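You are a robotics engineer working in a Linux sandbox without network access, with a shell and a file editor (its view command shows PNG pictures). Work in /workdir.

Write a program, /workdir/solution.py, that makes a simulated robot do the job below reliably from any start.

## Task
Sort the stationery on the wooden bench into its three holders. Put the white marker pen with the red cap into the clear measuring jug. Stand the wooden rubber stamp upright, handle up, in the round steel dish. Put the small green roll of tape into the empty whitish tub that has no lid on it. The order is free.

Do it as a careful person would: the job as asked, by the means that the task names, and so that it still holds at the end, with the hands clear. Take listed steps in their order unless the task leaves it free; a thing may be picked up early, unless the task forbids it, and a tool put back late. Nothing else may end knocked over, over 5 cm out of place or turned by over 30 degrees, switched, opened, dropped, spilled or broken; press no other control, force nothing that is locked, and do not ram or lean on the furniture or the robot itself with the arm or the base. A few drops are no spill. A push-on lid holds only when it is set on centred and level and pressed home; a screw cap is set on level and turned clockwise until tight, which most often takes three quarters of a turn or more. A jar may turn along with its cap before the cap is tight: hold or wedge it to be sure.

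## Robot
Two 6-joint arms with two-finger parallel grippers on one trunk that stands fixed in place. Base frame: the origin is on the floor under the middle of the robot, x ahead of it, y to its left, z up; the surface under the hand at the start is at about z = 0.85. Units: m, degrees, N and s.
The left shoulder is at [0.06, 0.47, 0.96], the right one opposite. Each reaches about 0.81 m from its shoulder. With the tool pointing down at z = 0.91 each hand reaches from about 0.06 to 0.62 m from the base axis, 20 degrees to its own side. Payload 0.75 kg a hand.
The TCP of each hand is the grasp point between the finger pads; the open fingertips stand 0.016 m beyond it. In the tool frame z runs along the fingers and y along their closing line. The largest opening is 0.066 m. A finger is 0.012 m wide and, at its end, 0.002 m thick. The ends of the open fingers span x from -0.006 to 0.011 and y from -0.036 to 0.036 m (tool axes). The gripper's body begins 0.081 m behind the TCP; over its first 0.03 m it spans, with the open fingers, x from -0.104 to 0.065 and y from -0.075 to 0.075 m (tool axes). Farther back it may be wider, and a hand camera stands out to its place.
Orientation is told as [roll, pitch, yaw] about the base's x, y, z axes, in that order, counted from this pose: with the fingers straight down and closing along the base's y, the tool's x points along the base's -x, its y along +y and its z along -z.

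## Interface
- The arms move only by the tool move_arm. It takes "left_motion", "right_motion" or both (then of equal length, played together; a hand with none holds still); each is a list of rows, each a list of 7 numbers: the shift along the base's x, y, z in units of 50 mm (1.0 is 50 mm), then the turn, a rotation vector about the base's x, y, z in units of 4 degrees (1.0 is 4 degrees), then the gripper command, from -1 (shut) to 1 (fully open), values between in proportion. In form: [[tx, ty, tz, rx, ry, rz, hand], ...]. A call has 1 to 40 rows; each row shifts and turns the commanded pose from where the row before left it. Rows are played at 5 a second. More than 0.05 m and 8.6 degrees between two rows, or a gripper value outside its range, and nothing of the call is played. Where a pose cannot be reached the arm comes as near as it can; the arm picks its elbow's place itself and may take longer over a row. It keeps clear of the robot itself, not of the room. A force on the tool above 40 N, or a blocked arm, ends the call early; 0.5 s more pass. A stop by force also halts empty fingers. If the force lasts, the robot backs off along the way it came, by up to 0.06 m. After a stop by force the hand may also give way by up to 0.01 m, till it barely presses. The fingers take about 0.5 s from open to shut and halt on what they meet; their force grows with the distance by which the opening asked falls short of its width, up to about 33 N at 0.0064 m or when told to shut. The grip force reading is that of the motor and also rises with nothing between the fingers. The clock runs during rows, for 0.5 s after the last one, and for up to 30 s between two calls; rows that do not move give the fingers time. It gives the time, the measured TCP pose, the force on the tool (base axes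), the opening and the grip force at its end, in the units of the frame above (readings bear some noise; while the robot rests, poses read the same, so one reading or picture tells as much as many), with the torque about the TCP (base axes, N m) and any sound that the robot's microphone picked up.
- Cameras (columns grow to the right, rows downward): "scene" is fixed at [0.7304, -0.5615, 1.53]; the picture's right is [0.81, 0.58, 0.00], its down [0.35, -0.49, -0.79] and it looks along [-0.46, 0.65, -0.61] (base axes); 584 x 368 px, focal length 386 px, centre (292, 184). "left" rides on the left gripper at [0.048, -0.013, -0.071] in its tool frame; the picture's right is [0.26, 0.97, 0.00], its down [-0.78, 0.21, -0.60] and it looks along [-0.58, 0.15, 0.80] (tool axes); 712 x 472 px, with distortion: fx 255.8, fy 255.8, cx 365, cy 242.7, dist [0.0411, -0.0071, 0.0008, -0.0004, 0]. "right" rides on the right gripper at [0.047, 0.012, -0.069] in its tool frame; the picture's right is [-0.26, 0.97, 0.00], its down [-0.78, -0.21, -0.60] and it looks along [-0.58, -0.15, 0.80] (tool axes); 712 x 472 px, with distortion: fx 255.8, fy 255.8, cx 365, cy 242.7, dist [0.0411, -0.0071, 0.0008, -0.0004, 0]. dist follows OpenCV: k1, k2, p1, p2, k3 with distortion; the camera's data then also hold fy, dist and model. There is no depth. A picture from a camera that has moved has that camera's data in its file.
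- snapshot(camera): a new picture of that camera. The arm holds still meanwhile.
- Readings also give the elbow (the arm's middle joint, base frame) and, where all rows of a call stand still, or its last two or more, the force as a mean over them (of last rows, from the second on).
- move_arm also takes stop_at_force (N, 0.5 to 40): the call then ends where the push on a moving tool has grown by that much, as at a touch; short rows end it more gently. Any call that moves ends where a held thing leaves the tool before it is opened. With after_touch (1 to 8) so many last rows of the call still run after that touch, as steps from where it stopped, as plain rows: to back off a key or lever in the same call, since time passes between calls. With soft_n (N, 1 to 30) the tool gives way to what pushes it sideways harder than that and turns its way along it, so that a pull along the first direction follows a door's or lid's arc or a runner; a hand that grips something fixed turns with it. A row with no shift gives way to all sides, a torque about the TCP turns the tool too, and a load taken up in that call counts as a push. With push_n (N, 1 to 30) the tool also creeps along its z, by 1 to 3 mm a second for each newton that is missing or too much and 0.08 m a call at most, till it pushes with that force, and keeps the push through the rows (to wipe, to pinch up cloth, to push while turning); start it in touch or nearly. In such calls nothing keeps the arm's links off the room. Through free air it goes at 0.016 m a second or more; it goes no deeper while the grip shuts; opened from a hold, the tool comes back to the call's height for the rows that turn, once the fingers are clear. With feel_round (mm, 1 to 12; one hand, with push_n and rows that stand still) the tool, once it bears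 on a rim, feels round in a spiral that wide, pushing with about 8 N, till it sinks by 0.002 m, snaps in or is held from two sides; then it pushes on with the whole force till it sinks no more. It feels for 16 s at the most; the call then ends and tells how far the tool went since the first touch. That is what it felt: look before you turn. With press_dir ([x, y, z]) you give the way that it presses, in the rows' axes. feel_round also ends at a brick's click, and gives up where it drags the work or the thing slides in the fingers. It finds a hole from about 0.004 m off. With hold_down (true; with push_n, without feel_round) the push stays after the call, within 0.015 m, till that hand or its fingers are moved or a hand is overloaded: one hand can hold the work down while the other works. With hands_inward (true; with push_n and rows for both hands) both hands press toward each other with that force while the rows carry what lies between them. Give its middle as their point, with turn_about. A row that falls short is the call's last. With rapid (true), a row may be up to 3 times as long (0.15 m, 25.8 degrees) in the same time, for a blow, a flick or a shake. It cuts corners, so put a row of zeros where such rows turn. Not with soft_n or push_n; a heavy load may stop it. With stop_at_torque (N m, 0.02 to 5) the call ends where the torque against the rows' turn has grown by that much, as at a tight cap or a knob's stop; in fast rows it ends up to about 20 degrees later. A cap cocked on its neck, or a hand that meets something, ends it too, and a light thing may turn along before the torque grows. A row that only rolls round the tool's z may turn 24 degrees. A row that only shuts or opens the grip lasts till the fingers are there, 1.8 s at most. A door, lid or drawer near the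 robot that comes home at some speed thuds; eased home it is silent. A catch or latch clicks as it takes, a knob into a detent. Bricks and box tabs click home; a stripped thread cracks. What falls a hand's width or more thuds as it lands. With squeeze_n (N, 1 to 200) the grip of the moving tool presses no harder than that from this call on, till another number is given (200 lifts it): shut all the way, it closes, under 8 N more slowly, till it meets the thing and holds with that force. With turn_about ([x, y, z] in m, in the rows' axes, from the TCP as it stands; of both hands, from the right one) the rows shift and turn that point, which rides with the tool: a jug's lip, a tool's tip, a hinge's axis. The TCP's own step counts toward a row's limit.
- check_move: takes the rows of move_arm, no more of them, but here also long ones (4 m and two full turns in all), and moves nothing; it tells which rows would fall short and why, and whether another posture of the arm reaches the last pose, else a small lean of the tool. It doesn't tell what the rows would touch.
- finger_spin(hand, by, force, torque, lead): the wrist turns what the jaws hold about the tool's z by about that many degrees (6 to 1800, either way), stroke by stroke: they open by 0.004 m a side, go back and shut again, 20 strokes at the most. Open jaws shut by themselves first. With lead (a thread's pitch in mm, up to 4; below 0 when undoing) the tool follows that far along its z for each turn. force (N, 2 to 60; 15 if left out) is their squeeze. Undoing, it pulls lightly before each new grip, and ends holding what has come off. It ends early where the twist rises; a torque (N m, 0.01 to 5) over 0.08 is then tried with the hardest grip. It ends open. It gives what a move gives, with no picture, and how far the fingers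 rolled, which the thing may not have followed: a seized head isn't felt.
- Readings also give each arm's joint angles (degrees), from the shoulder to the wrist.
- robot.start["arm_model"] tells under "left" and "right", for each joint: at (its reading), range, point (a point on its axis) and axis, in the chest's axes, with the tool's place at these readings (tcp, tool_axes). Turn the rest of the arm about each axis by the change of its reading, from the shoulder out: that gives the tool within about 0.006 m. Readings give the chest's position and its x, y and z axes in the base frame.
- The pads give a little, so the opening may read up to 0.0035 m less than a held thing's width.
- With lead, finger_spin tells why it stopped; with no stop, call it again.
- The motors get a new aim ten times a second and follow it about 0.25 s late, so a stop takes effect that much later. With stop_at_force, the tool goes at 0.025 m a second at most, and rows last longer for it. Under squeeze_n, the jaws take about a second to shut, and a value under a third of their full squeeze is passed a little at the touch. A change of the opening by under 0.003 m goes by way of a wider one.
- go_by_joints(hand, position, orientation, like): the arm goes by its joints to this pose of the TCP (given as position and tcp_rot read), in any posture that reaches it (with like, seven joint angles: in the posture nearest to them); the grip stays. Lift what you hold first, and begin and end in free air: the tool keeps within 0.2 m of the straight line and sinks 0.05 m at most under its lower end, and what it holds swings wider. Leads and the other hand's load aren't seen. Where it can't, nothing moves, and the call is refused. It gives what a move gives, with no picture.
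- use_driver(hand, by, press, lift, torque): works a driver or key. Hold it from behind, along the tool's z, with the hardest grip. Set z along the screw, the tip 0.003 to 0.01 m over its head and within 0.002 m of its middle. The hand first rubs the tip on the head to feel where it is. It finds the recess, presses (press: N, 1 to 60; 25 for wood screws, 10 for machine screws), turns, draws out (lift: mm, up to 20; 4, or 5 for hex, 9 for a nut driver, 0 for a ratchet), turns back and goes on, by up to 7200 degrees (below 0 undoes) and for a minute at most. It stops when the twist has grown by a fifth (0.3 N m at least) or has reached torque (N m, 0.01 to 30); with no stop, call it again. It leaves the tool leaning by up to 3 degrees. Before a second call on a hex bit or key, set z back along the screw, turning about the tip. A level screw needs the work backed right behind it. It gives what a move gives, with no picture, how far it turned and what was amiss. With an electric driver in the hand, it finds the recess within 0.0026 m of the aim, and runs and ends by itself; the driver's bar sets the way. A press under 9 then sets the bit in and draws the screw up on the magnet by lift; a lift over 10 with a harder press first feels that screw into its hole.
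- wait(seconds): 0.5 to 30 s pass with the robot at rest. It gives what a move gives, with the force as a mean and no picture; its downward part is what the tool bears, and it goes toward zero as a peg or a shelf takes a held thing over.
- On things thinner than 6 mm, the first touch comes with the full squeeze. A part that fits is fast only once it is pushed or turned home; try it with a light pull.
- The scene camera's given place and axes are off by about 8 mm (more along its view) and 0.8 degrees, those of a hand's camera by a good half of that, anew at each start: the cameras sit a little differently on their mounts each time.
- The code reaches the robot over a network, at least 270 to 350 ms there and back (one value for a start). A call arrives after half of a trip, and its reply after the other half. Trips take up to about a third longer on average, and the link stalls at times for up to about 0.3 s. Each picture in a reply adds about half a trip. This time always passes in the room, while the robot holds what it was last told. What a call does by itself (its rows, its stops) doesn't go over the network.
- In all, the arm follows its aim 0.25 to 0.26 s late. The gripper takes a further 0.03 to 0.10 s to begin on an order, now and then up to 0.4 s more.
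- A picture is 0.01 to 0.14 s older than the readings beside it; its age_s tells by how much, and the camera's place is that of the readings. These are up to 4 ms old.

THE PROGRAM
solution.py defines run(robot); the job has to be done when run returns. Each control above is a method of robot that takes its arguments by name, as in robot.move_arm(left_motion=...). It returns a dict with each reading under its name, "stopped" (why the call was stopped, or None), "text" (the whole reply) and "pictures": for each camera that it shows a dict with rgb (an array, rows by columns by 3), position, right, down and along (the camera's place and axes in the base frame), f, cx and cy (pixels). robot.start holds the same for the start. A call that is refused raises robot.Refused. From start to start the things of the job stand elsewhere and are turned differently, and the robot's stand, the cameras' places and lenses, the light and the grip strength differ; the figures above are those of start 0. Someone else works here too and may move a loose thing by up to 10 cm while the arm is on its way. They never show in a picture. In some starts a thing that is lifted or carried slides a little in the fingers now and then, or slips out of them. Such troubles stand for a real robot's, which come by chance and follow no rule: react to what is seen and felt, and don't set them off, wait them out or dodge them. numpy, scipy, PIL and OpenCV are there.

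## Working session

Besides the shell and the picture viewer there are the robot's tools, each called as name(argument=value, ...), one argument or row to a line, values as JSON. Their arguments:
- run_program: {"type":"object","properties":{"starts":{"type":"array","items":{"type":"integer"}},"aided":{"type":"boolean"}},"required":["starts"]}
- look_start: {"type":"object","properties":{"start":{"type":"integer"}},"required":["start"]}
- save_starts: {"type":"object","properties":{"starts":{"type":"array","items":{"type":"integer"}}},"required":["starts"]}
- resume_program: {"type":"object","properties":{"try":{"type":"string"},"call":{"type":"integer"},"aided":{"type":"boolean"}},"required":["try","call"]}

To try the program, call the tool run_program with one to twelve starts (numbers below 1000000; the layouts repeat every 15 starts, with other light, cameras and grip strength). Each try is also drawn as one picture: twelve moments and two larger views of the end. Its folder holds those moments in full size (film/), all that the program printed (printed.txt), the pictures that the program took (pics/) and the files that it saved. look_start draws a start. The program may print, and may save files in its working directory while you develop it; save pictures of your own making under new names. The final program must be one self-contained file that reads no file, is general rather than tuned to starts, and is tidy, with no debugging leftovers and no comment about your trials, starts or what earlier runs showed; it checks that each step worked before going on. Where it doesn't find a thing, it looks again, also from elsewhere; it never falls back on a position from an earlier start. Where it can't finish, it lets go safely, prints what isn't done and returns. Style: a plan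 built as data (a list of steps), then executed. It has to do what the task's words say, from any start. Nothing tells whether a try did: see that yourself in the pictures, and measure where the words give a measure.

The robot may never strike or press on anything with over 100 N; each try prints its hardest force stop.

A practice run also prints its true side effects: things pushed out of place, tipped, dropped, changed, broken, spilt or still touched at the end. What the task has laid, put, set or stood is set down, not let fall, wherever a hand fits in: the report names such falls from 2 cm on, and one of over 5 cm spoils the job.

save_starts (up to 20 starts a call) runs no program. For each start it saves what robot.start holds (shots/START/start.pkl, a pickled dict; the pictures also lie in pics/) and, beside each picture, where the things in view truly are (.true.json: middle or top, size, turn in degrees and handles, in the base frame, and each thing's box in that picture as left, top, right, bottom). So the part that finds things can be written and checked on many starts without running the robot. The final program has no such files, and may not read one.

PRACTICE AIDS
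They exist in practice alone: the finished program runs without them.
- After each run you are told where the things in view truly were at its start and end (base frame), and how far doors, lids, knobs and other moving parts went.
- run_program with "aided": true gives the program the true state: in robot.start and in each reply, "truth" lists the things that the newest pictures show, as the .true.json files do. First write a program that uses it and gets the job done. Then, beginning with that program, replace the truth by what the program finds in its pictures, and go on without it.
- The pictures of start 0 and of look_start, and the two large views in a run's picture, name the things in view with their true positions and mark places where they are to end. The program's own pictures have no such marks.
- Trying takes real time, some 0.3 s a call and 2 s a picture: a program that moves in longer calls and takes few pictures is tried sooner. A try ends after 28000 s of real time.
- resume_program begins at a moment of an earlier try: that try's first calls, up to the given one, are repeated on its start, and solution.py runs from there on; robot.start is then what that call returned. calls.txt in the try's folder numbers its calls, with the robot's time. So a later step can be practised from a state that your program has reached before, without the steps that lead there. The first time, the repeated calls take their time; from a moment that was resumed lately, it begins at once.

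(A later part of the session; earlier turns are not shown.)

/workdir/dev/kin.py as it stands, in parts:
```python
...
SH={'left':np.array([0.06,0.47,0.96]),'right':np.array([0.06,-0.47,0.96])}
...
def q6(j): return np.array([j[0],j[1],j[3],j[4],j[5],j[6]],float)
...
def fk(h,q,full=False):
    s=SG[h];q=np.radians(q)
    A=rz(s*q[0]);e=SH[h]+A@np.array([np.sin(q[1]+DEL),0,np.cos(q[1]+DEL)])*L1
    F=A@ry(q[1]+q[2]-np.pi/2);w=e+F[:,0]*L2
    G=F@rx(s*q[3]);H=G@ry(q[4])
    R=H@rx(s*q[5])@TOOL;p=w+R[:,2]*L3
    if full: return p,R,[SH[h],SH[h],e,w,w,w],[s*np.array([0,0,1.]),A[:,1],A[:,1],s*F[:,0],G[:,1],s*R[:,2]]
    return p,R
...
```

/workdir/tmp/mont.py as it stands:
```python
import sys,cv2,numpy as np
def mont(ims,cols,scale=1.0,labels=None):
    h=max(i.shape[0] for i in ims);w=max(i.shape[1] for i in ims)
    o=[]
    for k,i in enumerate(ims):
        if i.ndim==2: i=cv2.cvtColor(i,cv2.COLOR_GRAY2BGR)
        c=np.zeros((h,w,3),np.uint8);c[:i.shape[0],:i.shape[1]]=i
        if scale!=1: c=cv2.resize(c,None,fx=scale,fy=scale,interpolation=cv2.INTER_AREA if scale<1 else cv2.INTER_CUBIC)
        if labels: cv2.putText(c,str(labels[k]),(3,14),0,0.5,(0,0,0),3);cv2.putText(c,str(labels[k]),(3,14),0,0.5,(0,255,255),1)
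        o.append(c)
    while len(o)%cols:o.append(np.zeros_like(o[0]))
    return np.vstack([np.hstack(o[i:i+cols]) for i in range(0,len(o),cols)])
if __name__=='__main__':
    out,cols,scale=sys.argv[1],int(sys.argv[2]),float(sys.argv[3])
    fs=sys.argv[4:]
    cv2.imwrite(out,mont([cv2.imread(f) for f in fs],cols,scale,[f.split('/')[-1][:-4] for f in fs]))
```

run_program(
  starts=[0,15,30],
  aided=true,
)

```text
start 0: the program ran to its end; ended at 228 s after 170 calls; force stops 0; side effects: none; picture: runs/003_start0/film.png
truly, at the start (base frame, m): marker pen middle [0.318, 0.266, 0.859], turned 164.0 degrees; sample jug middle [0.512, 0.149, 0.922], turned -172.0 degrees; tested stamp middle [0.247, -0.022, 0.889], turned 58.0 degrees; parts dish top [0.615, -0.027, 0.864], turned 169.0 degrees; insulating tape middle [0.259, -0.114, 0.859], turned -106.0 degrees; returns tub middle [0.459, -0.22, 0.9], turned 97.0 degrees; parts scale tare button middle [0.564, 0.455, 0.869], slid to -0.0 (shut 0.0, open 0.002)
truly, at the end (base frame, m): marker pen middle [0.318, 0.266, 0.859], turned 164.0 degrees; sample jug middle [0.512, 0.149, 0.922], turned -172.0 degrees; tested stamp middle [0.247, -0.022, 0.889], turned 58.0 degrees; parts dish top [0.615, -0.027, 0.864], turned 169.0 degrees; insulating tape middle [0.259, -0.114, 0.859], turned -106.0 degrees; returns tub middle [0.459, -0.22, 0.9], turned 97.0 degrees; cross screwdriver middle [0.62, 0.31, 0.865], turned 2.0 degrees; steel parts dish middle [0.615, -0.027, 0.871], turned 169.0 degrees; spanner middle [0.62, 0.36, 0.854], turned 0.0 degrees; parts scale tare button middle [0.564, 0.455, 0.869], slid to -0.0 (shut 0.0, open 0.002); spare feed rail middle [0.75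, 0.13, 0.861], turned -90.0 degrees
truly, parts that move: parts scale tare button slides from 0 (shut) to 2 (open) mm: -0 at the start, -0 to -0 on the way, -0 at the end; degreaser spray trigger turns from 0 (shut) to 20 (open) degrees: -0 at the start, -0 to -0 on the way, -0 at the end
 -1.5 -5.8] [-0.2  0.2  0.7 -0.1 -0.  -0.2] None
left 0 [-1.2  2.2 -3.7] [ 0.   0.2  0.6 -0.1  0.3 -0.1] None
left 1 [-0.9  0.4 -7. ] [ 0.2  0.5  0.3 -0.6  0.4  0.4] None
left 2 [-0.7 -0.6 -8.9] [0.  0.3 0.8 0.2 0.2 0.1] None
left 3 [  4.4  -4.8 -16.5] [-0.1  2.3 -0.1  0.1 -0.2 -0.3] None
   [0.6 0.  0.  0.  0.  0. ] [  4.1  -3.8 -16.5] [-0.1  2.4 -0.3  0.1  0.3 -0.3]
   [-0.6 -0.  -0.  -0.  -0.  -0. ] [-0.6 -0.4 -4.9] [ 0.1  0.3  0.5  0.  -0.1 -0. ]
   [0.  0.6 0.  0.  0.  0. ] [-0.9  1.2 -5.3] [-0.   0.   1.1  0.  -0.3 -0.2]
   [-0.  -0.6 -0.  -0.  -0.  -0. ] [  1.   -4.4 -16.3] [0.2 2.2 0.  0.  0.3 0.1]
   [0 0 0 2 0 0] [  1.8  -4.5 -16. ] [ 0.3  2.2  0.  -0.3  0.2  0.2]
   [ 0  0  0 -2  0  0] [ 0.2  1.  -4.8] [-0.1 -0.1  1.   0.  -0.6 -0.2]
   [0 0 0 0 0 2] [ 0.2  0.5 -4.7] [-0.1  0.2  0.5  0.  -0.1  0.3]
   [ 0  0  0  0  0 -2] [-0.2  0.1 -4.6] [-0.1  0.3  0.5  0.2 -0.1 -0.3]
left 4 [-0.9 -0.1 -4.9] [ 0.   0.3  0.4 -0.   0.1  0.1] None
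left 5 [  2.3  -2.2 -12.6] [ 0.1  1.9 -0.  -0.2  0.4 -0.2] None
left 6 [-0.6  2.9 -7. ] [-0.1  0.1  0.7  0.   0.3 -0.3] None
left 7 [ 0.5 -0.9 -6.6] [ 0.1 -0.1  1.6 -0.2 -0.7 -0.4] None
left 8 [ 1.5 -1.2 -8.5] [-0.2  1.2  0.1  0.4  0.2 -0.6] None
   [0.6 0.  0.  0.  0.  0. ] [ 3.7 -1.  -6.7] [-0.4  1.3  0.   0.5 -0.3 -0.7]
   [-0.6 -0.  -0.  -0.  -0.  -0. ] [-2.9  1.5 -5.2] [-0.2 -0.1  0.7  0.3  0.4 -0.4]
   [0.  0.6 0.  0.  0.  0. ] [-3.4  1.3 -5.1] [-0.2 -0.2  0.7  0.3  0.4 -0.3]
   [-0.  -0.6 -0.  -0.  -0.  -0. ] [ 2.1 -1.3 -6.5] [-0.1  1.1  0.   0.2  0.  -0.3]
   [0 0 0 2 0 0] [ 1.5 -1.  -7.3] [ 0.1  1.2  0.  -0.1  0.4  0.1]
   [ 0  0  0 -2  0  0] [-0.6  0.5 -6.7] [-0.3  0.3  0.7  0.4 -0.2 -0.7]
   [0 0 0 0 0 2] [-0.8  1.6 -6. ] [-2.2  0.3  0.5  3.9  0.2 -6.1]
   [ 0  0  0  0  0 -2] [ 0.   1.8 -5.3] [-2.3  0.5  0.3  4.   0.4 -6.3]
left 9 [ 0.7 -0.1 -6.2] [ 0.1  0.2  0.8 -0.4 -0.3  0.3] None
left 10 [ 0.2 -1.1 -7.6] [ 0.   0.3  0.9  0.2 -0.4 -0. ] None
left 11 [  4.1  -1.1 -24.9] [-0.1  2.5  0.2 -0.4  0.1  0.3] None
left 12 [  3.4  -3.  -20.7] [-0.1  2.4  0.5  0.2  0.  -0. ] None
left 13 [-0.4 -0.2 -6.6] [ 0.1  0.3  0.6 -0.1  0.2 -0.2] None
left 14 [  3.2  -1.3 -14.6] [-0.2  2.  -0.   0.3  0.3  0.1] None
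left 15 [ 1.1  1.1 -6.3] [-0.1 -0.1  1.3 -0.2 -0.6 -0.3] None
left 16 [  3.1  -4.  -16.7] [-0.1  1.8  0.2  0.1  0.2 -0.3] None
left 17 [ 0.2 -0.9 -6. ] [ 0.1  0.4  0.6 -0.1 -0.1  0.2] None
left 18 [  5.1  -3.9 -18.3] [-0.2  2.4 -0.1  0.3  0.5 -0. ] None
left 19 [  1.8  -3.5 -16.8] [-0.1  2.   0.2  0.3  0.  -0.2] None

start 15: the program ran to its end; ended at 228 s after 170 calls; force stops 0; side effects: none; picture: runs/003_start15/film.png
truly, at the start (base frame, m): marker pen middle [0.318, 0.266, 0.859], turned 164.0 degrees; sample jug middle [0.512, 0.149, 0.922], turned -172.0 degrees; tested stamp middle [0.247, -0.022, 0.889], turned 58.0 degrees; parts dish top [0.615, -0.027, 0.864], turned 169.0 degrees; insulating tape middle [0.259, -0.114, 0.859], turned -106.0 degrees; returns tub middle [0.459, -0.22, 0.9], turned 97.0 degrees; parts scale tare button middle [0.564, 0.455, 0.869], slid to -0.0 (shut 0.0, open 0.002)
truly, at the end (base frame, m): marker pen middle [0.318, 0.266, 0.859], turned 164.0 degrees; sample jug middle [0.482, 0.202, 0.922], turned -173.0 degrees; tested stamp middle [0.247, -0.022, 0.889], turned 58.0 degrees; parts dish top [0.615, -0.027, 0.864], turned 169.0 degrees; insulating tape middle [0.259, -0.114, 0.859], turned -106.0 degrees; returns tub middle [0.459, -0.22, 0.9], turned 97.0 degrees; cross screwdriver middle [0.62, 0.31, 0.865], turned 2.0 degrees; steel parts dish middle [0.615, -0.027, 0.871], turned 169.0 degrees; spanner middle [0.62, 0.36, 0.854], turned 0.0 degrees; parts scale tare button middle [0.564, 0.455, 0.869], slid to -0.0 (shut 0.0, open 0.002); spare feed rail middle [0.75, 0.13, 0.861], turned -90.0 degrees
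truly, parts that move: parts scale tare button slides from 0 (shut) to 2 (open) mm: -0 at the start, -0 to -0 on the way, -0 at the end; degreaser spray trigger turns from 0 (shut) to 20 (open) degrees: -0 at the start, -0 to -0 on the way, -0 at the end
-5.9] [-0.3  0.2  0.8 -0.  -0.1 -0.4] None
left 0 [-1.3  2.3 -3.4] [-0.1  0.1  0.6 -0.   0.3 -0.2] None
left 1 [-0.  -0.  -6.5] [ 0.   0.5  0.4 -0.2  0.1  0.1] None
left 2 [-0.5 -0.8 -8.4] [0.1 0.6 0.1 0.  0.6 0. ] None
left 3 [  4.6  -4.6 -16.4] [-0.2  2.2  0.   0.1 -0.4 -0.4] None
   [0.6 0.  0.  0.  0.  0. ] [  3.   -4.1 -16.6] [-0.   2.1  0.1  0.1 -0.  -0.2]
   [-0.6 -0.  -0.  -0.  -0.  -0. ] [-1.4  1.3 -4.3] [-0.  -0.3  1.2  0.1 -0.4 -0.1]
   [0.  0.6 0.  0.  0.  0. ] [-0.8  0.8 -3.3] [-0.   0.   0.7  0.1 -0.1 -0.2]
   [-0.  -0.6 -0.  -0.  -0.  -0. ] [  1.6  -5.4 -14.7] [ 0.2  2.3 -0.4  0.1  0.4  0.1]
   [0 0 0 2 0 0] [  2.1  -4.4 -15.8] [ 0.2  2.2 -0.2  0.   0.3  0.3]
   [ 0  0  0 -2  0  0] [-0.3  0.  -4.9] [-0.1  0.2  0.7  0.4 -0.3 -0. ]
   [0 0 0 0 0 2] [ 0.7 -1.1 -4.9] [-0.   0.5  0.2  0.  -0.1  0.2]
   [ 0  0  0  0  0 -2] [ 0.2 -1.1 -5.1] [-0.   0.5  0.2  0.1 -0.1 -0.1]
left 4 [-1.2  0.1 -4.5] [ 0.1  0.3  0.4 -0.1  0.2  0.1] None
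left 5 [  2.4  -1.3 -12.5] [ 0.1  1.8  0.1 -0.2  0.4 -0.2] None
left 6 [-0.7  2.9 -6.6] [-0.2  0.1  0.6  0.2  0.5 -0.1] None
left 7 [ 0.5 -1.7 -6.1] [ 0.1  0.4  0.6 -0.1 -0.3 -0.1] None
left 8 [ 1.9 -1.  -8.6] [-0.1  1.3  0.1 -0.   0.1 -0.3] None
   [0.6 0.  0.  0.  0.  0. ] [ 1.2  2.  -5.4] [-0.7  0.7  0.1  0.4  0.2 -0.9]
   [-0.6 -0.  -0.  -0.  -0.  -0. ] [-4.6  4.9 -4.5] [-0.7 -0.7  1.   0.4  0.7 -0.9]
   [0.  0.6 0.  0.  0.  0. ] [-3.7  5.6 -5.3] [-1.1 -0.6  1.1  0.8  0.5 -1.5]
   [-0.  -0.6 -0.  -0.  -0.  -0. ] [ 1.1  1.4 -8.3] [-0.4  0.9  0.4  0.2  0.1 -0.6]
   [0 0 0 2 0 0] [ 1.2  0.  -7.5] [ 0.   1.   0.2 -0.4  0.2  0.2]
   [ 0  0  0 -2  0  0] [-1.3  1.9 -5.3] [-0.4 -0.   0.7  0.4 -0.1 -0.8]
   [0 0 0 0 0 2] [-1.9  1.2 -4.3] [-1.7  0.1  0.5  3.2  0.3 -5.1]
   [ 0  0  0  0  0 -2] [-0.8  2.2 -4.6] [-2.3  0.3  0.4  4.   0.4 -6.5]
left 9 [ 0.2  0.2 -6.2] [ 0.   0.   1.1 -0.2 -0.4  0.3] None
left 10 [ 0.6 -0.7 -7. ] [ 0.   0.4  0.6  0.  -0.2 -0.3] None
left 11 [  4.   -1.8 -24.8] [-0.2  2.7 -0.  -0.2  0.4 -0.1] None
left 12 [  4.   -3.5 -19.3] [-0.1  2.1  0.8  0.1 -0.6 -0.2] None
left 13 [-0.8 -0.  -6.6] [ 0.1  0.3  0.6 -0.4  0.2 -0. ] None
left 14 [  3.   -1.3 -14.6] [ 0.   2.1 -0.1 -0.1  0.5  0.4] None
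left 15 [ 0.9  0.6 -6.5] [-0.1  0.4  0.5 -0.1  0.  -0.2] None
left 16 [  3.6  -4.  -16.7] [-0.2  2.  -0.1  0.2  0.5 -0.4] None
left 17 [-0.3 -0.5 -5.9] [ 0.1  0.4  0.6  0.  -0.   0.3] None
left 18 [  4.5  -3.5 -18.3] [-0.   2.   0.3 -0.1  0.1  0.4] None
left 19 [  2.   -3.  -16.1] [-0.1  1.9  0.1  0.3  0.  -0.1] None

start 30: the program ran to its end; ended at 247 s after 170 calls; force stops 0; side effects: none; picture: runs/003_start30/film.png
truly, at the start (base frame, m): marker pen middle [0.318, 0.266, 0.859], turned 164.0 degrees; sample jug middle [0.512, 0.149, 0.922], turned -172.0 degrees; tested stamp middle [0.247, -0.022, 0.889], turned 58.0 degrees; parts dish top [0.615, -0.027, 0.864], turned 169.0 degrees; insulating tape middle [0.259, -0.114, 0.859], turned -106.0 degrees; returns tub middle [0.459, -0.22, 0.9], turned 97.0 degrees
truly, at the end (base frame, m): marker pen middle [0.318, 0.266, 0.859], turned 164.0 degrees; sample jug middle [0.512, 0.149, 0.922], turned -172.0 degrees; tested stamp middle [0.247, -0.022, 0.889], turned 58.0 degrees; parts dish top [0.615, -0.027, 0.864], turned 169.0 degrees; insulating tape middle [0.259, -0.114, 0.859], turned -106.0 degrees; returns tub middle [0.459, -0.22, 0.9], turned 97.0 degrees; cross screwdriver middle [0.62, 0.31, 0.865], turned 2.0 degrees; steel parts dish middle [0.615, -0.027, 0.871], turned 169.0 degrees; spanner middle [0.62, 0.36, 0.854], turned 0.0 degrees; parts scale tare button middle [0.564, 0.455, 0.869], slid to -0.0 (shut 0.0, open 0.002); spare feed rail middle [0.75, 0.13, 0.861], turned -90.0 degrees
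truly, parts that move: parts scale tare button slides from 0 (shut) to 2 (open) mm: -0 at the start, -0 to -0 on the way, -0 at the end; degreaser spray trigger turns from 0 (shut) to 20 (open) degrees: -0 at the start, -0 to -0 on the way, -0 at the end
[-0.2  0.2  0.8 -0.1 -0.2 -0.1] None
left 0 [-0.7  2.  -3.5] [-0.1  0.2  0.5 -0.   0.3 -0.3] None
left 1 [ 0.1  0.2 -6.4] [ 0.1  0.5  0.3 -0.4  0.1  0.2] None
left 2 [-0.9 -0.6 -8.5] [-0.1  0.5  0.3  0.4  0.6 -0.1] None
left 3 [  4.4  -3.5 -16.5] [-0.2  2.1  0.2  0.1 -0.2 -0.1] None
   [0.6 0.  0.  0.  0.  0. ] [  3.5  -3.2 -16.4] [-0.2  2.1  0.1  0.1  0.1 -0.3]
   [-0.6 -0.  -0.  -0.  -0.  -0. ] [-2.8 -0.7 -5.5] [ 0.3 -0.1  1.2  0.  -0.6  0.3]
   [0.  0.6 0.  0.  0.  0. ] [-0.3  1.5 -6.5] [-0.1 -0.2  1.5  0.  -0.8 -0.2]
   [-0.  -0.6 -0.  -0.  -0.  -0. ] [  1.9  -4.5 -18.3] [ 0.1  2.1  0.5  0.  -0.2  0.1]
   [0 0 0 2 0 0] [  2.3  -4.4 -17.1] [ 0.2  2.2  0.2 -0.3  0.1  0.1]
   [ 0  0  0 -2  0  0] [-0.2  0.4 -6.1] [-0.1  0.   1.1  0.2 -0.6 -0.2]
   [0 0 0 0 0 2] [ 0.1  0.3 -5.3] [-0.1  0.3  0.5  0.1 -0.1  0.4]
   [ 0  0  0  0  0 -2] [ 0.3 -0.2 -5.5] [-0.1  0.3  0.6  0.1 -0.2 -0.2]
left 4 [-0.4 -0.1 -5.3] [ 0.   0.4  0.4 -0.   0.1  0. ] None
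left 5 [  3.   -1.9 -12.4] [ 0.1  1.9 -0.  -0.2  0.3 -0.2] None
left 6 [-1.   2.8 -6.8] [-0.2  0.2  0.6  0.1  0.5 -0.3] None
left 7 [ 0.2 -1.  -6.5] [ 0.1 -0.   1.3 -0.2 -0.5 -0.5] None
left 8 [ 1.4 -1.8 -7.9] [ 0.1  1.3  0.   0.1  0.3 -0.1] None
   [0.6 0.  0.  0.  0.  0. ] [ 1.9 -1.  -6.2] [-0.1  1.1  0.1 -0.  -0.1  0.1]
   [-0.6 -0.  -0.  -0.  -0.  -0. ] [-3.6  0.9 -5.2] [ 0.1 -0.1  0.7 -0.1  0.4  0.3]
   [0.  0.6 0.  0.  0.  0. ] [-1.5  3.  -5.3] [-0.7  0.1  0.6  0.5  0.3 -0.7]
   [-0.  -0.6 -0.  -0.  -0.  -0. ] [ 2.2 -1.5 -7.9] [ 0.1  1.3  0.1 -0.1  0.   0.2]
   [0 0 0 2 0 0] [ 1.7 -0.5 -7.6] [-0.1  1.3 -0.1 -0.   0.4 -0.2]
   [ 0  0  0 -2  0  0] [-0.7  0.9 -5.7] [-0.3  0.2  0.6  0.4 -0.1 -0.6]
   [0 0 0 0 0 2] [-1.   1.4 -5.4] [-1.8  0.3  0.5  3.3  0.2 -5.4]
   [ 0  0  0  0  0 -2] [-1.3  1.8 -6. ] [-2.2  0.4  0.4  3.9  0.7 -6.4]
left 9 [ 0.7 -0.3 -6.2] [ 0.1  0.5  0.3 -0.2  0.1  0.4] None
left 10 [ 0.5 -1.5 -7.3] [ 0.   0.6  0.2  0.2  0.  -0.2] None
left 11 [  3.8  -1.4 -24.6] [-0.1  2.5  0.2 -0.3  0.2 -0.1] None
left 12 [  3.5  -3.2 -20. ] [-0.   2.3  0.5 -0.  -0.1 -0.1] None
left 13 [-0.6 -0.  -6.4] [ 0.1  0.2  0.8 -0.3  0.1 -0.3] None
left 14 [  3.1  -0.8 -14. ] [-0.1  2.  -0.   0.1  0.4  0.1] None
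left 15 [ 1.6  0.6 -6.5] [-0.2  0.4  0.6 -0.  -0.2 -0.3] None
left 16 [  2.9  -4.  -16.2] [-0.   1.8  0.2  0.1  0.2 -0. ] None
left 17 [ 0.4 -0.5 -5.6] [ 0.1  0.4  0.4 -0.1 -0.   0.3] None
left 18 [  4.4  -3.5 -18. ] [-0.1  2.2  0.   0.1  0.4  0.3] None
left 19 [  2.1  -3.7 -16.1] [ 0.   2.   0.   0.2  0.1 -0.2] None
```

```bash
cd /workdir; cat > dev/cam.py <<'E'
import numpy as np, cv2
from scipy.spatial.transform import Rotation as Rot
def camR(c): 
    R=np.array([c['right'],c['down'],c['along']],float).T
    u,_,v=np.linalg.svd(R);return u@v
def proj(c,P,R=None,t=None):
    R=camR(c) if R is None else R; t=np.array(c['position']) if t is None else t
    q=(np.asarray(P,float)-t)@R
    z=np.maximum(q[...,2:],1e-4)
    x=np.clip(q[...,:2]/z,-2.2,2.2);r2=np.minimum((x**2).sum(-1,keepdims=True),4)
    if 'dist' in c:
        d=c['dist'];X,Y=x[...,:1],x[...,1:]
        x=x*(1+d[0]*r2+d[1]*r2**2)+np.concatenate([2*d[2]*X*Y+d[3]*(r2+2*X*X),d[2]*(r2+2*Y*Y)+2*d[3]*X*Y],-1)
    return x*c['f']+[c['cx'],c['cy']]
def rays(c,uv):
    K=np.array([[c['f'],0,c['cx']],[0,c['f'],c['cy']],[0,0,1.]])
    x=cv2.undistortPoints(np.asarray(uv,float).reshape(-1,1,2),K,np.array(c.get('dist',np.zeros(5)),float)).reshape(-1,2)
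    return np.c_[x,np.ones(len(x))]
def ground(r,R,t,z=0.85):
    d=r@R.T;return t+d*((z-t[2])/d[:,2])[:,None]
X0,Y0,NX,NY=0.15,-0.5,800,1400
def rectify(c,R=None,t=None,z=0.85,img=None):
    R=camR(c) if R is None else R; t=np.array(c['position']) if t is None else t
    X,Y=np.meshgrid(X0+np.arange(NX)*.001,Y0+np.arange(NY)*.001,indexing='ij')
    P=np.dstack([X,Y,np.full_like(X,z)]);uv=proj(c,P,R,t).astype(np.float32)
    im=cv2.remap(c['rgb'] if img is None else img,uv[...,0],uv[...,1],cv2.INTER_CUBIC)
    d=P-t;dist=np.linalg.norm(d,axis=2);h,w=c['rgb'].shape[:2]
    ok=(uv[...,0]>2)&(uv[...,0]<w-3)&(uv[...,1]>2)&(uv[...,1]<h-3)&(d@R[:,2]>0.3*dist)
    res=dist**2/(t[2]-z)/c['f']*(d@R[:,2]/dist)**1.5
    return im,ok,res
E
cat > dev/sfm.py <<'E'
import sys,pickle;sys.path.insert(0,'/workdir/dev');sys.path.insert(0,'/workdir/tmp')
from cam import *
from mont import mont
from scipy.optimize import least_squares
from scipy.sparse import lil_matrix
run=sys.argv[1]
log=pickle.load(open(run+'/log.pkl','rb'))
sift=cv2.SIFT_create(contrastThreshold=0.012)
F=[]
for e in log:
    c=e['pic'];im,ok,res=rectify(c)
    f=cv2.GaussianBlur(im.astype(np.float32),(0,0),2)+1
    wood=ok&(res<0.005)&(f[...,0]>1.15*f[...,2])&(f[...,0]>50)&(f[...,0]>f[...,1])
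    m=cv2.erode(wood.astype(np.uint8),np.ones((13,13)))
    g=np.log(cv2.GaussianBlur(im.astype(np.float32).mean(2),(0,0),1.2)+10);g=g-cv2.GaussianBlur(g,(0,0),15)
    g=np.clip(128+g*600,0,255).astype(np.uint8)
    k=sift.detect(g,m);seen=set();kk=[]
    for p in k:
        if p.pt not in seen: seen.add(p.pt);p.angle=0;kk.append(p)
    kk,d=sift.compute(g,kk)
    if d is None or len(kk)<10: F.append(None);continue
    P=np.array([[X0+p.pt[1]*.001,Y0+p.pt[0]*.001,.85] for p in kk])
    F.append((P,d,rays(c,proj(c,P))))
print([0 if f is None else len(f[0]) for f in F])
pairs=[]
for i in range(len(F)):
  for j in range(i):
    if F[i] is None or F[j] is None: continue
    D=np.linalg.norm(F[i][0][:,None,:2]-F[j][0][None,:,:2],axis=2)<0.08
    S=np.where(D,(F[i][1]**2).sum(1)[:,None]+(F[j][1]**2).sum(1)[None]-2*F[i][1]@F[j][1].T,1e9)
    o=np.argpartition(S,1,axis=1)[:,:2];s=np.take_along_axis(S,o,1)
    g=np.nonzero((s[:,0]<0.6*s[:,1])&(s[:,0]<1.2e5))[0]
    if len(g)<15: continue
    H,inl=cv2.findHomography(F[i][0][g,:2]*1000,F[j][0][o[g,0],:2]*1000,cv2.RANSAC,2.0)
    if H is None or inl.sum()<15: continue
    g=g[inl.ravel()>0]
    if len(g)>40: g=np.random.choice(g,40,False)
    pairs.append((i,j,F[i][2][g],F[j][2][o[g,0]]))
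print(len(pairs),np.bincount([p[0] for p in pairs]+[p[1] for p in pairs]))
R0=np.array([camR(e['pic']) for e in log]);t0=np.array([e['pic']['position'] for e in log]);n=len(log)
I=np.concatenate([[p[0]]*len(p[2]) for p in pairs]);J=np.concatenate([[p[1]]*len(p[2]) for p in pairs])
A=np.concatenate([p[2] for p in pairs]);B=np.concatenate([p[3] for p in pairs])
def poses(x):
    x=x.reshape(n,6);return Rot.from_rotvec(x[:,:3]).as_matrix()@R0,t0+x[:,3:]
def res(x):
    R,t=poses(x)
    def g(I,A):
        d=np.einsum('nij,nj->ni',R[I],A);return t[I]+d*((.85-t[I,2])/d[:,2])[:,None]
    P=(g(I,A)+g(J,B))/2
    def e(I,A):
        q=np.einsum('nji,nj->ni',R[I],P-t[I]);return (q[:,:2]/q[:,2:]-A[:,:2])*256
    return np.r_[np.c_[e(I,A),e(J,B)].ravel(),(x.reshape(n,6)/[.3,.3,.3,.03,.03,.03]).ravel()]
S=lil_matrix((4*len(I)+6*n,6*n),dtype=int)
for k in range(4):
    for l in range(6):
        S[np.arange(len(I))*4+k,I*6+l]=1;S[np.arange(len(I))*4+k,J*6+l]=1
S[4*len(I)+np.arange(6*n),np.arange(6*n)]=1
from scipy.optimize._numdiff import approx_derivative,group_columns
S=S.tocsr();G=group_columns(S);x=np.zeros(6*n)
for it in range(15):
    r=res(x);Jm=approx_derivative(res,x,sparsity=(S,G),method='2-point',abs_step=1e-6)
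    w=1/(1+(r/(max(0.5,8*.6**it)))**2);w[-6*n:]=1
    Jw=Jm.multiply(w[:,None]).tocsr();x-=np.linalg.solve((Jw.T@Jm).toarray(),Jw.T@r)
print('med px',np.median(abs(r[:-6*n])))
R,t=poses(x);cnt=np.bincount(np.r_[I,J],minlength=n)
pickle.dump((R,t,cnt),open(run+'/poses.pkl','wb'))
for i,e in enumerate(log):
    if len(sys.argv)>2: print(e['h'],e.get('tag') if np.isscalar(e.get('tag')) else '*',cnt[i],np.round(np.degrees(x[6*i:6*i+3]),1),np.round(1000*x[6*i+3:6*i+6],0))
acc=np.zeros((NX,NY,3));W=np.zeros((NX,NY))+1e-9
for i,e in enumerate(log):
    if cnt[i]<50: continue
    im,ok,rs=rectify(e['pic'],R[i],t[i]);w=ok*(im.max(2)>70)/(rs*1000+1e-3)**3
    acc+=im*w[...,None];W+=w
cv2.imwrite('/workdir/tmp/m.png',(acc/W[...,None])[...,::-1].astype(np.uint8))
E
time python3 dev/sfm.py runs/003_start0 v
```

```text
[3839, 2096, 2845, 3028, 2377, 2094, 2404, 2091, 2441, 2434, 2098, 2101, 2139, 2957, 1780, 2444, 1946, 2087, 3552, 2490, 1760, 3333, 3119, 1834, 2267, 3012, 2562, 2897, 2533, 2016, 1798, 1255, 1392, 1406, 1424, 1447, 1405, 1421, 1521, 1429, 1460, 2525, 2240, 1905, 2105, 2710, 2519, 2728, 1398, 2748, 4060, 2258, 3498, 2776, 3264, 2672, 2804]
1367 [56 55 47 55 54 54 54 54 54 54 54 54 54 55 41 45 54 42 47 54 44 56 55 45
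 55 45 56 47 56 33 45 31 39 38 38 37 38 38 40 38 38 45 55 43 54 53 46 53
 43 56 56 45 46 55 53 46 36]
med px 0.12589329797685167
scene * 2228 [-0.3  0.3  0.5] [-8. 14. -2.]
right 0 2047 [1.1 0.9 1. ] [-7. -6.  4.]
right 1 1846 [0.9 1.2 1.3] [-1. -8.  6.]
right 2 2200 [1.1 0.7 0.9] [10.  1.  8.]
right 3 2151 [0.9 0.8 1. ] [ 1.  4. 11.]
right * 2140 [0.9 0.8 1. ] [ 1.  5. 11.]
right * 2142 [0.9 0.8 1.1] [ 1.  4. 11.]
right * 2141 [1.  0.8 1. ] [ 1.  5. 11.]
right * 2152 [0.9 0.8 1.1] [ 0.  5. 11.]
right * 2147 [0.9 0.8 1.1] [ 0.  5. 11.]
right * 2139 [0.9 0.8 1. ] [ 1.  5. 11.]
right * 2139 [1.  0.8 1. ] [ 1.  5. 11.]
right * 2145 [0.9 0.8 1. ] [ 1.  5. 11.]
right 4 2200 [0.5 0.8 0.9] [ 2.  1. 10.]
right 5 1548 [1.1 1.  1. ] [-5. -3.  6.]
right 6 1790 [0.7 1.  1. ] [-6.  4.  7.]
right 7 1910 [0.9 0.8 0.9] [-9. -3. -1.]
right 8 1658 [0.9 0.6 0.9] [-5.  7.  7.]
right 9 1880 [1.3 0.4 1.2] [-7. -2.  7.]
right 10 2129 [0.6 1.  1.1] [10. -1.  7.]
right 11 1754 [0.8 1.  1.2] [-2.  6.  9.]
right 12 2230 [0.9 0.7 0.9] [ 4.  3. 10.]
right 13 2200 [0.2 1.  1.2] [-10.  -6.  -0.]
right 14 1780 [1.1 0.5 0.7] [-7. -5. -2.]
right 15 2142 [0.5 1.2 1.3] [ -1. -14.   4.]
right 16 1779 [1.1 1.2 1.2] [-1. -5.  8.]
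right 17 2192 [0.8 1.3 1.2] [  1. -10.   6.]
right 18 1850 [1.1 0.6 0.8] [ 9. -2.  8.]
right 19 2233 [0.7 1.1 1.4] [ -3. -12.   3.]
left 0 1135 [ 2.4 -1.3 -1.6] [ 6.  3. -7.]
left 1 1800 [ 1.4 -1.4 -1.2] [ 2. -6. -4.]
left 2 975 [ 2.3 -0.5 -1. ] [-2. -6. -4.]
left 3 1460 [ 2.5 -0.6 -1.3] [-1.  4. -7.]
left * 1448 [ 2.5 -0.5 -1.2] [-1.  4. -7.]
left * 1459 [ 2.5 -0.6 -1.2] [-1.  4. -7.]
left * 1443 [ 2.5 -0.6 -1.2] [-1.  4. -7.]
left * 1445 [ 2.5 -0.6 -1.2] [-1.  4. -7.]
left * 1446 [ 2.5 -0.5 -1.2] [-1.  4. -7.]
left * 1509 [ 2.5 -0.6 -1.2] [-1.  4. -7.]
left * 1460 [ 2.5 -0.6 -1.2] [-1.  4. -7.]
left * 1457 [ 2.6 -0.6 -1.2] [-1.  4. -7.]
left 4 1800 [ 1.6 -0.3 -1.3] [-1. -6. -5.]
left 5 2175 [ 1.6 -1.3 -1.6] [ 4. -6. -5.]
left 6 1678 [ 1.6 -2.5 -1.2] [ 7. -5. -4.]
left 7 2103 [ 2.2 -1.7 -0.8] [  1.   3. -11.]
left 8 2073 [ 3.5  0.1 -1.3] [ -4.  -2. -11.]
left 9 1831 [ 1.8 -1.1 -0.9] [ 3. -5. -5.]
left 10 2062 [ 2.6  0.8 -0.8] [-8.  1. -8.]
left 11 1636 [ 1.3 -1.7 -1.5] [ 3. -5. -4.]
left 12 2231 [ 1.4 -1.3 -1.3] [ 6. -4. -6.]
left 13 2219 [ 2.9  0.1 -1.2] [ -7.  -1. -11.]
left 14 1634 [ 2.3 -1.1 -1.5] [ 5. -2. -5.]
left 15 1797 [ 2.6 -1.7 -0.7] [ 6.  2. -9.]
left 16 2171 [ 3.  -1.9 -1. ] [  1.   1. -12.]
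left 17 1913 [ 2.4 -1.4 -0.9] [ 5.  1. -9.]
left 18 1824 [ 2.1 -1.9 -1. ] [ 7. -3. -5.]
left 19 1396 [ 3.3 -0.8 -0.6] [ 1.  4. -6.]/workdir/dev/cam.py:29: RuntimeWarning: invalid value encountered in power
  res=dist**2/(t[2]-z)/c['f']*(d@R[:,2]/dist)**1.5
/workdir/dev/sfm.py:74: RuntimeWarning: invalid value encountered in cast
  cv2.imwrite('/workdir/tmp/m.png',(acc/W[...,None])[...,::-1].astype(np.uint8))

real	5m33.730s
user	7m34.314s
sys	0m44.898s
```

View /workdir/tmp/m.png

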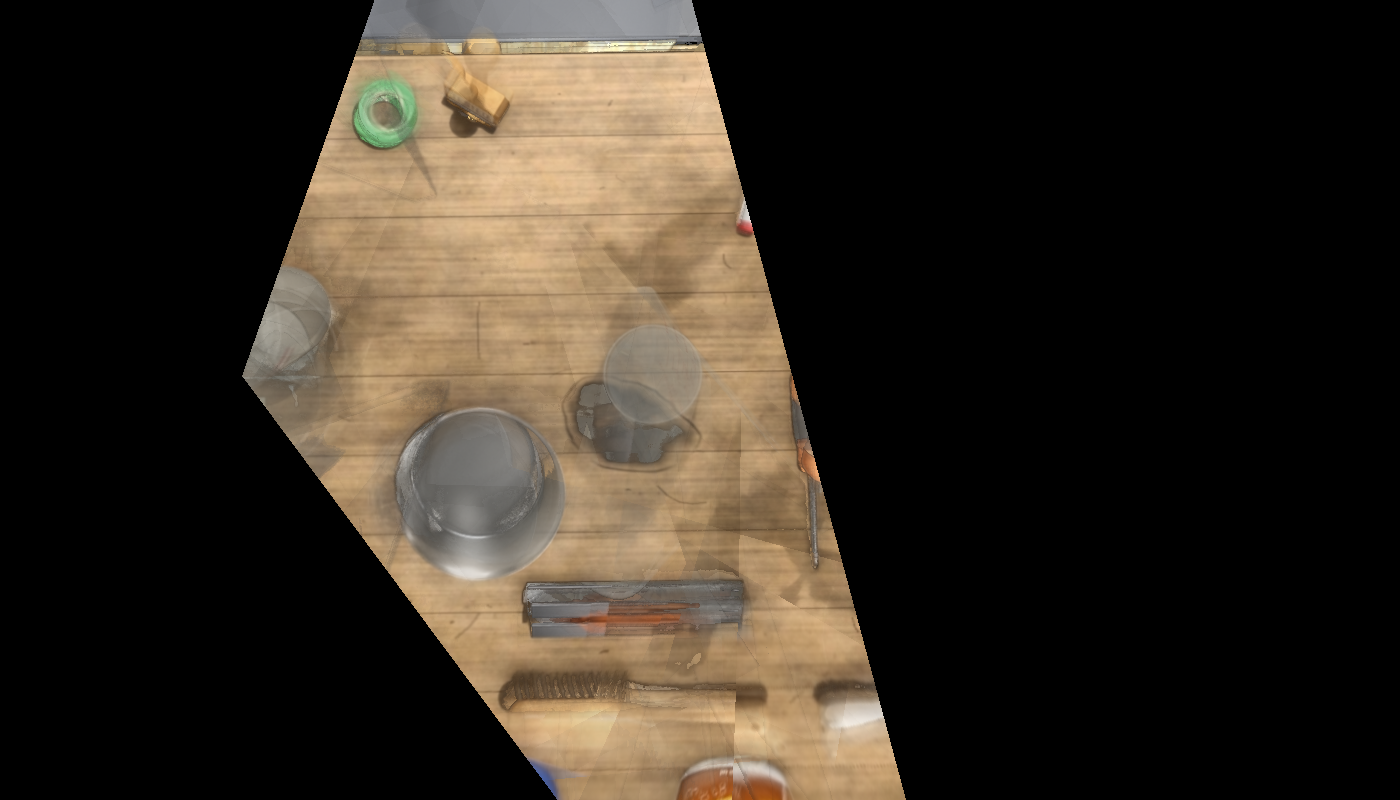

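```bash
cd /workdir; sed -i 's/res=dist\*\*2\/(t\[2\]-z)\/c\[.f.\]\*(d@R\[:,2\]\/dist)\*\*1.5/res=dist**2\/(t[2]-z)\/c["f"]*np.maximum(d@R[:,2]\/dist,.2)**1.5/' dev/cam.py; grep -n "res=" dev/cam.py
python3 - <<'E'
import re
s=open('/workdir/dev/sfm.py').read()
s=s.replace("  for j in range(i):\n","  for j in range(i):\n    if j>0 and np.random.rand()>min(1,12/len(F)): continue\n")
s=s.replace("D=np.linalg.norm(F[i][0][:,None,:2]-F[j][0][None,:,:2],axis=2)<0.08","D=(abs(F[i][0][:,None,0]-F[j][0][None,:,0])<0.07)&(abs(F[i][0][:,None,1]-F[j][0][None,:,1])<0.07)")
s=s.replace("F.append((P,d,","F.append((P.astype(np.float32),d,")
s=s.replace("sift=cv2.SIFT_create(","sift=cv2.SIFT_create(nfeatures=1800,")
open('/workdir/dev/sfm.py','w').write(s)
E
(OMP_NUM_THREADS=1 python3 dev/sfm.py runs/003_start15 | tail -1 &  OMP_NUM_THREADS=1 python3 dev/sfm.py runs/003_start30 | tail -1; wait)
cat > dev/fitk.py <<'E'
import sys,pickle;sys.path.insert(0,'/workdir/dev')
from cam import *
from kin import *
from scipy.optimize import least_squares
np.set_printoptions(suppress=True,precision=2,linewidth=200)
def torque(h,q):
    p,R,pts,ax=fk(h,q,True);e,w=pts[2],pts[3]
    m=[((SH[h]+e)/2,0.79,1),((e+w)/2,0.75,2),(w+R[:,2]*.07-R[:,0]*.012,0.8,5)]
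    return np.array([sum(ax[j]@np.cross(c-pts[j],[0,0,-9.81*k]) for c,k,l in m if l>=j) for j in range(6)])
for run in sys.argv[1:]:
    log=pickle.load(open(run+'/log.pkl','rb'));Rt,tt,cnt=pickle.load(open(run+'/poses.pkl','rb'))
    D=[]
    for i,e in enumerate(log):
        if e['h']=='scene' or cnt[i]<60 or not np.isscalar(e['tag']): continue
        h=e['h'];q=q6(e['r'][h+'_joint angles']);p,R,pts,ax=fk(h,q,True)
        R0=camR(e['pic']);t0=np.array(e['pic']['position'])
        dr=Rot.from_matrix(Rt[i]@R0.T).as_rotvec();dt=tt[i]-t0
        J=np.array([np.r_[a,np.cross(a,t0-pp)] for a,pp in zip(ax,pts)]).T
        M=np.zeros((6,6));M[:3,:3]=R;M[3:,3:]=R
        G=np.zeros((6,4));G[3,0]=G[4,1]=1;G[2,2]=1;G[3:,2]=np.cross([0,0,1],t0-[.45,0,.85]);G[3:,3]=t0-[.45,0,.85]
        D.append((h,np.r_[dr,dt],J,M,G,torque(h,q)))
    W=np.r_[[1/np.radians(.15)]*3,[1/.001]*3]
    for model in ['off','off+sag','off+sag+back','all+base']:
        A=[];b=[]
        for h,y,J,M,G,tau in D:
            k=int(h=='left');blocks=[J,M]
            if 'sag' in model or 'all' in model: blocks.append(J*tau)
            if 'back' in model or 'all' in model: blocks.append(J*np.tanh(tau/.03))
            if 'base' in model:
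                B=np.eye(6);B[3:,:3]=np.array([np.cross(a,G[3:,3]+[.45,0,.85]-SH[h]) for a in np.eye(3)]).T;blocks.append(B)
            X=np.hstack(blocks);n=X.shape[1];Z=np.zeros((6,2*n));Z[:,k*n:k*n+n]=X
            A.append(np.hstack([Z,G])*W[:,None]);b.append(y*W)
        A=np.vstack(A);b=np.concatenate(b)
        pr=np.r_[[.04]*6,[.008]*3,[.005]*3,[.02]*(n-12)];pr=np.r_[pr,pr,.01,.01,.01,.01]
        x=np.linalg.solve(A.T@A+np.diag(1/pr**2),A.T@b);r=((b-A@x).reshape(-1,6)/W)
        print(run[-7:],model,'rms deg',np.degrees(r[:,:3].std(0)),'mm',1000*r[:,3:].std(0))
        if model=='off+sag+back':
            for k in (0,1):
                v=x[k*n:k*n+n];print('   off',np.degrees(v[:6]),'mount',np.degrees(v[6:9]),1000*v[9:12],'sag',np.degrees(v[12:18]),'back',np.degrees(v[18:24]))
            print('   gauge',x[-4:]*[1000,1000,57,100])
E
python3 dev/fitk.py runs/003_start0 runs/003_start15 runs/003_start30
```

```text
29:    res=dist**2/(t[2]-z)/c["f"]*np.maximum(d@R[:,2]/dist,.2)**1.5
med px 0.11078826257588048
med px 0.11581561571378529
_start0 off rms deg [0.06 0.04 0.03] mm [0.27 0.25 0.26]
_start0 off+sag rms deg [0.05 0.03 0.03] mm [0.28 0.25 0.23]
_start0 off+sag+back rms deg [0.05 0.03 0.03] mm [0.27 0.25 0.23]
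   off [-0.25 -0.01  0.3   1.51 -0.1  -0.69] mount [-0.02 -0.04 -0.02] [10.26  1.76 -9.97] sag [ 0.   -0.   -0.06 -0.47 -0.34 -0.01] back [ 0.   -0.    0.08  0.01  0.06 -0.03]
   off [ 0.28 -0.08 -0.09 -1.95  0.61 -1.78] mount [-0.09 -0.74  0.08] [-5.43 -0.2   1.91] sag [ 0.    0.    0.13  0.08 -0.17  0.02] back [ 0.   -0.02 -0.02 -0.04 -0.02 -0.04]
   gauge [ 1.85 -1.36  0.47 -0.99]
_start0 all+base rms deg [0.02 0.03 0.02] mm [0.21 0.21 0.16]
start15 off rms deg [0.06 0.08 0.06] mm [0.59 0.35 0.61]
start15 off+sag rms deg [0.06 0.07 0.05] mm [0.6  0.35 0.59]
start15 off+sag+back rms deg [0.06 0.07 0.05] mm [0.61 0.35 0.59]
   off [-0.3   0.22 -0.09  1.54  0.1  -0.63] mount [ 0.08 -0.25 -0.01] [ 3.93 -1.49 -4.54] sag [ 0.   -0.   -0.03 -0.31 -0.11  0.02] back [ 0.    0.05 -0.02 -0.   -0.06 -0.02]
   off [ 0.45 -0.01  0.54 -1.96  0.56 -1.49] mount [0.15 0.65 0.08] [-5.94 -1.07 -2.31] sag [ 0.   -0.01 -0.08 -0.32 -0.17 -0.09] back [ 0.   -0.    0.14  0.07 -0.03 -0.05]
   gauge [ 1.04 -1.85 -0.01 -0.87]
start15 all+base rms deg [0.05 0.06 0.05] mm [0.59 0.36 0.55]
start30 off rms deg [0.06 0.09 0.05] mm [0.51 0.34 0.44]
start30 off+sag rms deg [0.06 0.09 0.05] mm [0.53 0.34 0.43]
start30 off+sag+back rms deg [0.06 0.09 0.04] mm [0.53 0.34 0.43]
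   off [-0.15  0.04  0.52  1.58 -0.12 -0.76] mount [-0.06 -0.11 -0.06] [-1.43  3.95 -0.63] sag [ 0.   -0.   -0.15 -0.55 -0.02  0.04] back [ 0.    0.01  0.13  0.02  0.02 -0.03]
   off [ 0.19 -0.09  0.34 -1.92  0.67 -2.03] mount [-0.11 -0.33  0.08] [-5.35  1.19  2.15] sag [ 0.    0.01 -0.02 -0.02  0.08 -0.08] back [ 0.   -0.02  0.09  0.01 -0.06 -0.06]
   gauge [ 0.54 -2.25  0.4   0.3 ]
start30 all+base rms deg [0.05 0.08 0.04] mm [0.49 0.32 0.4 ]
```

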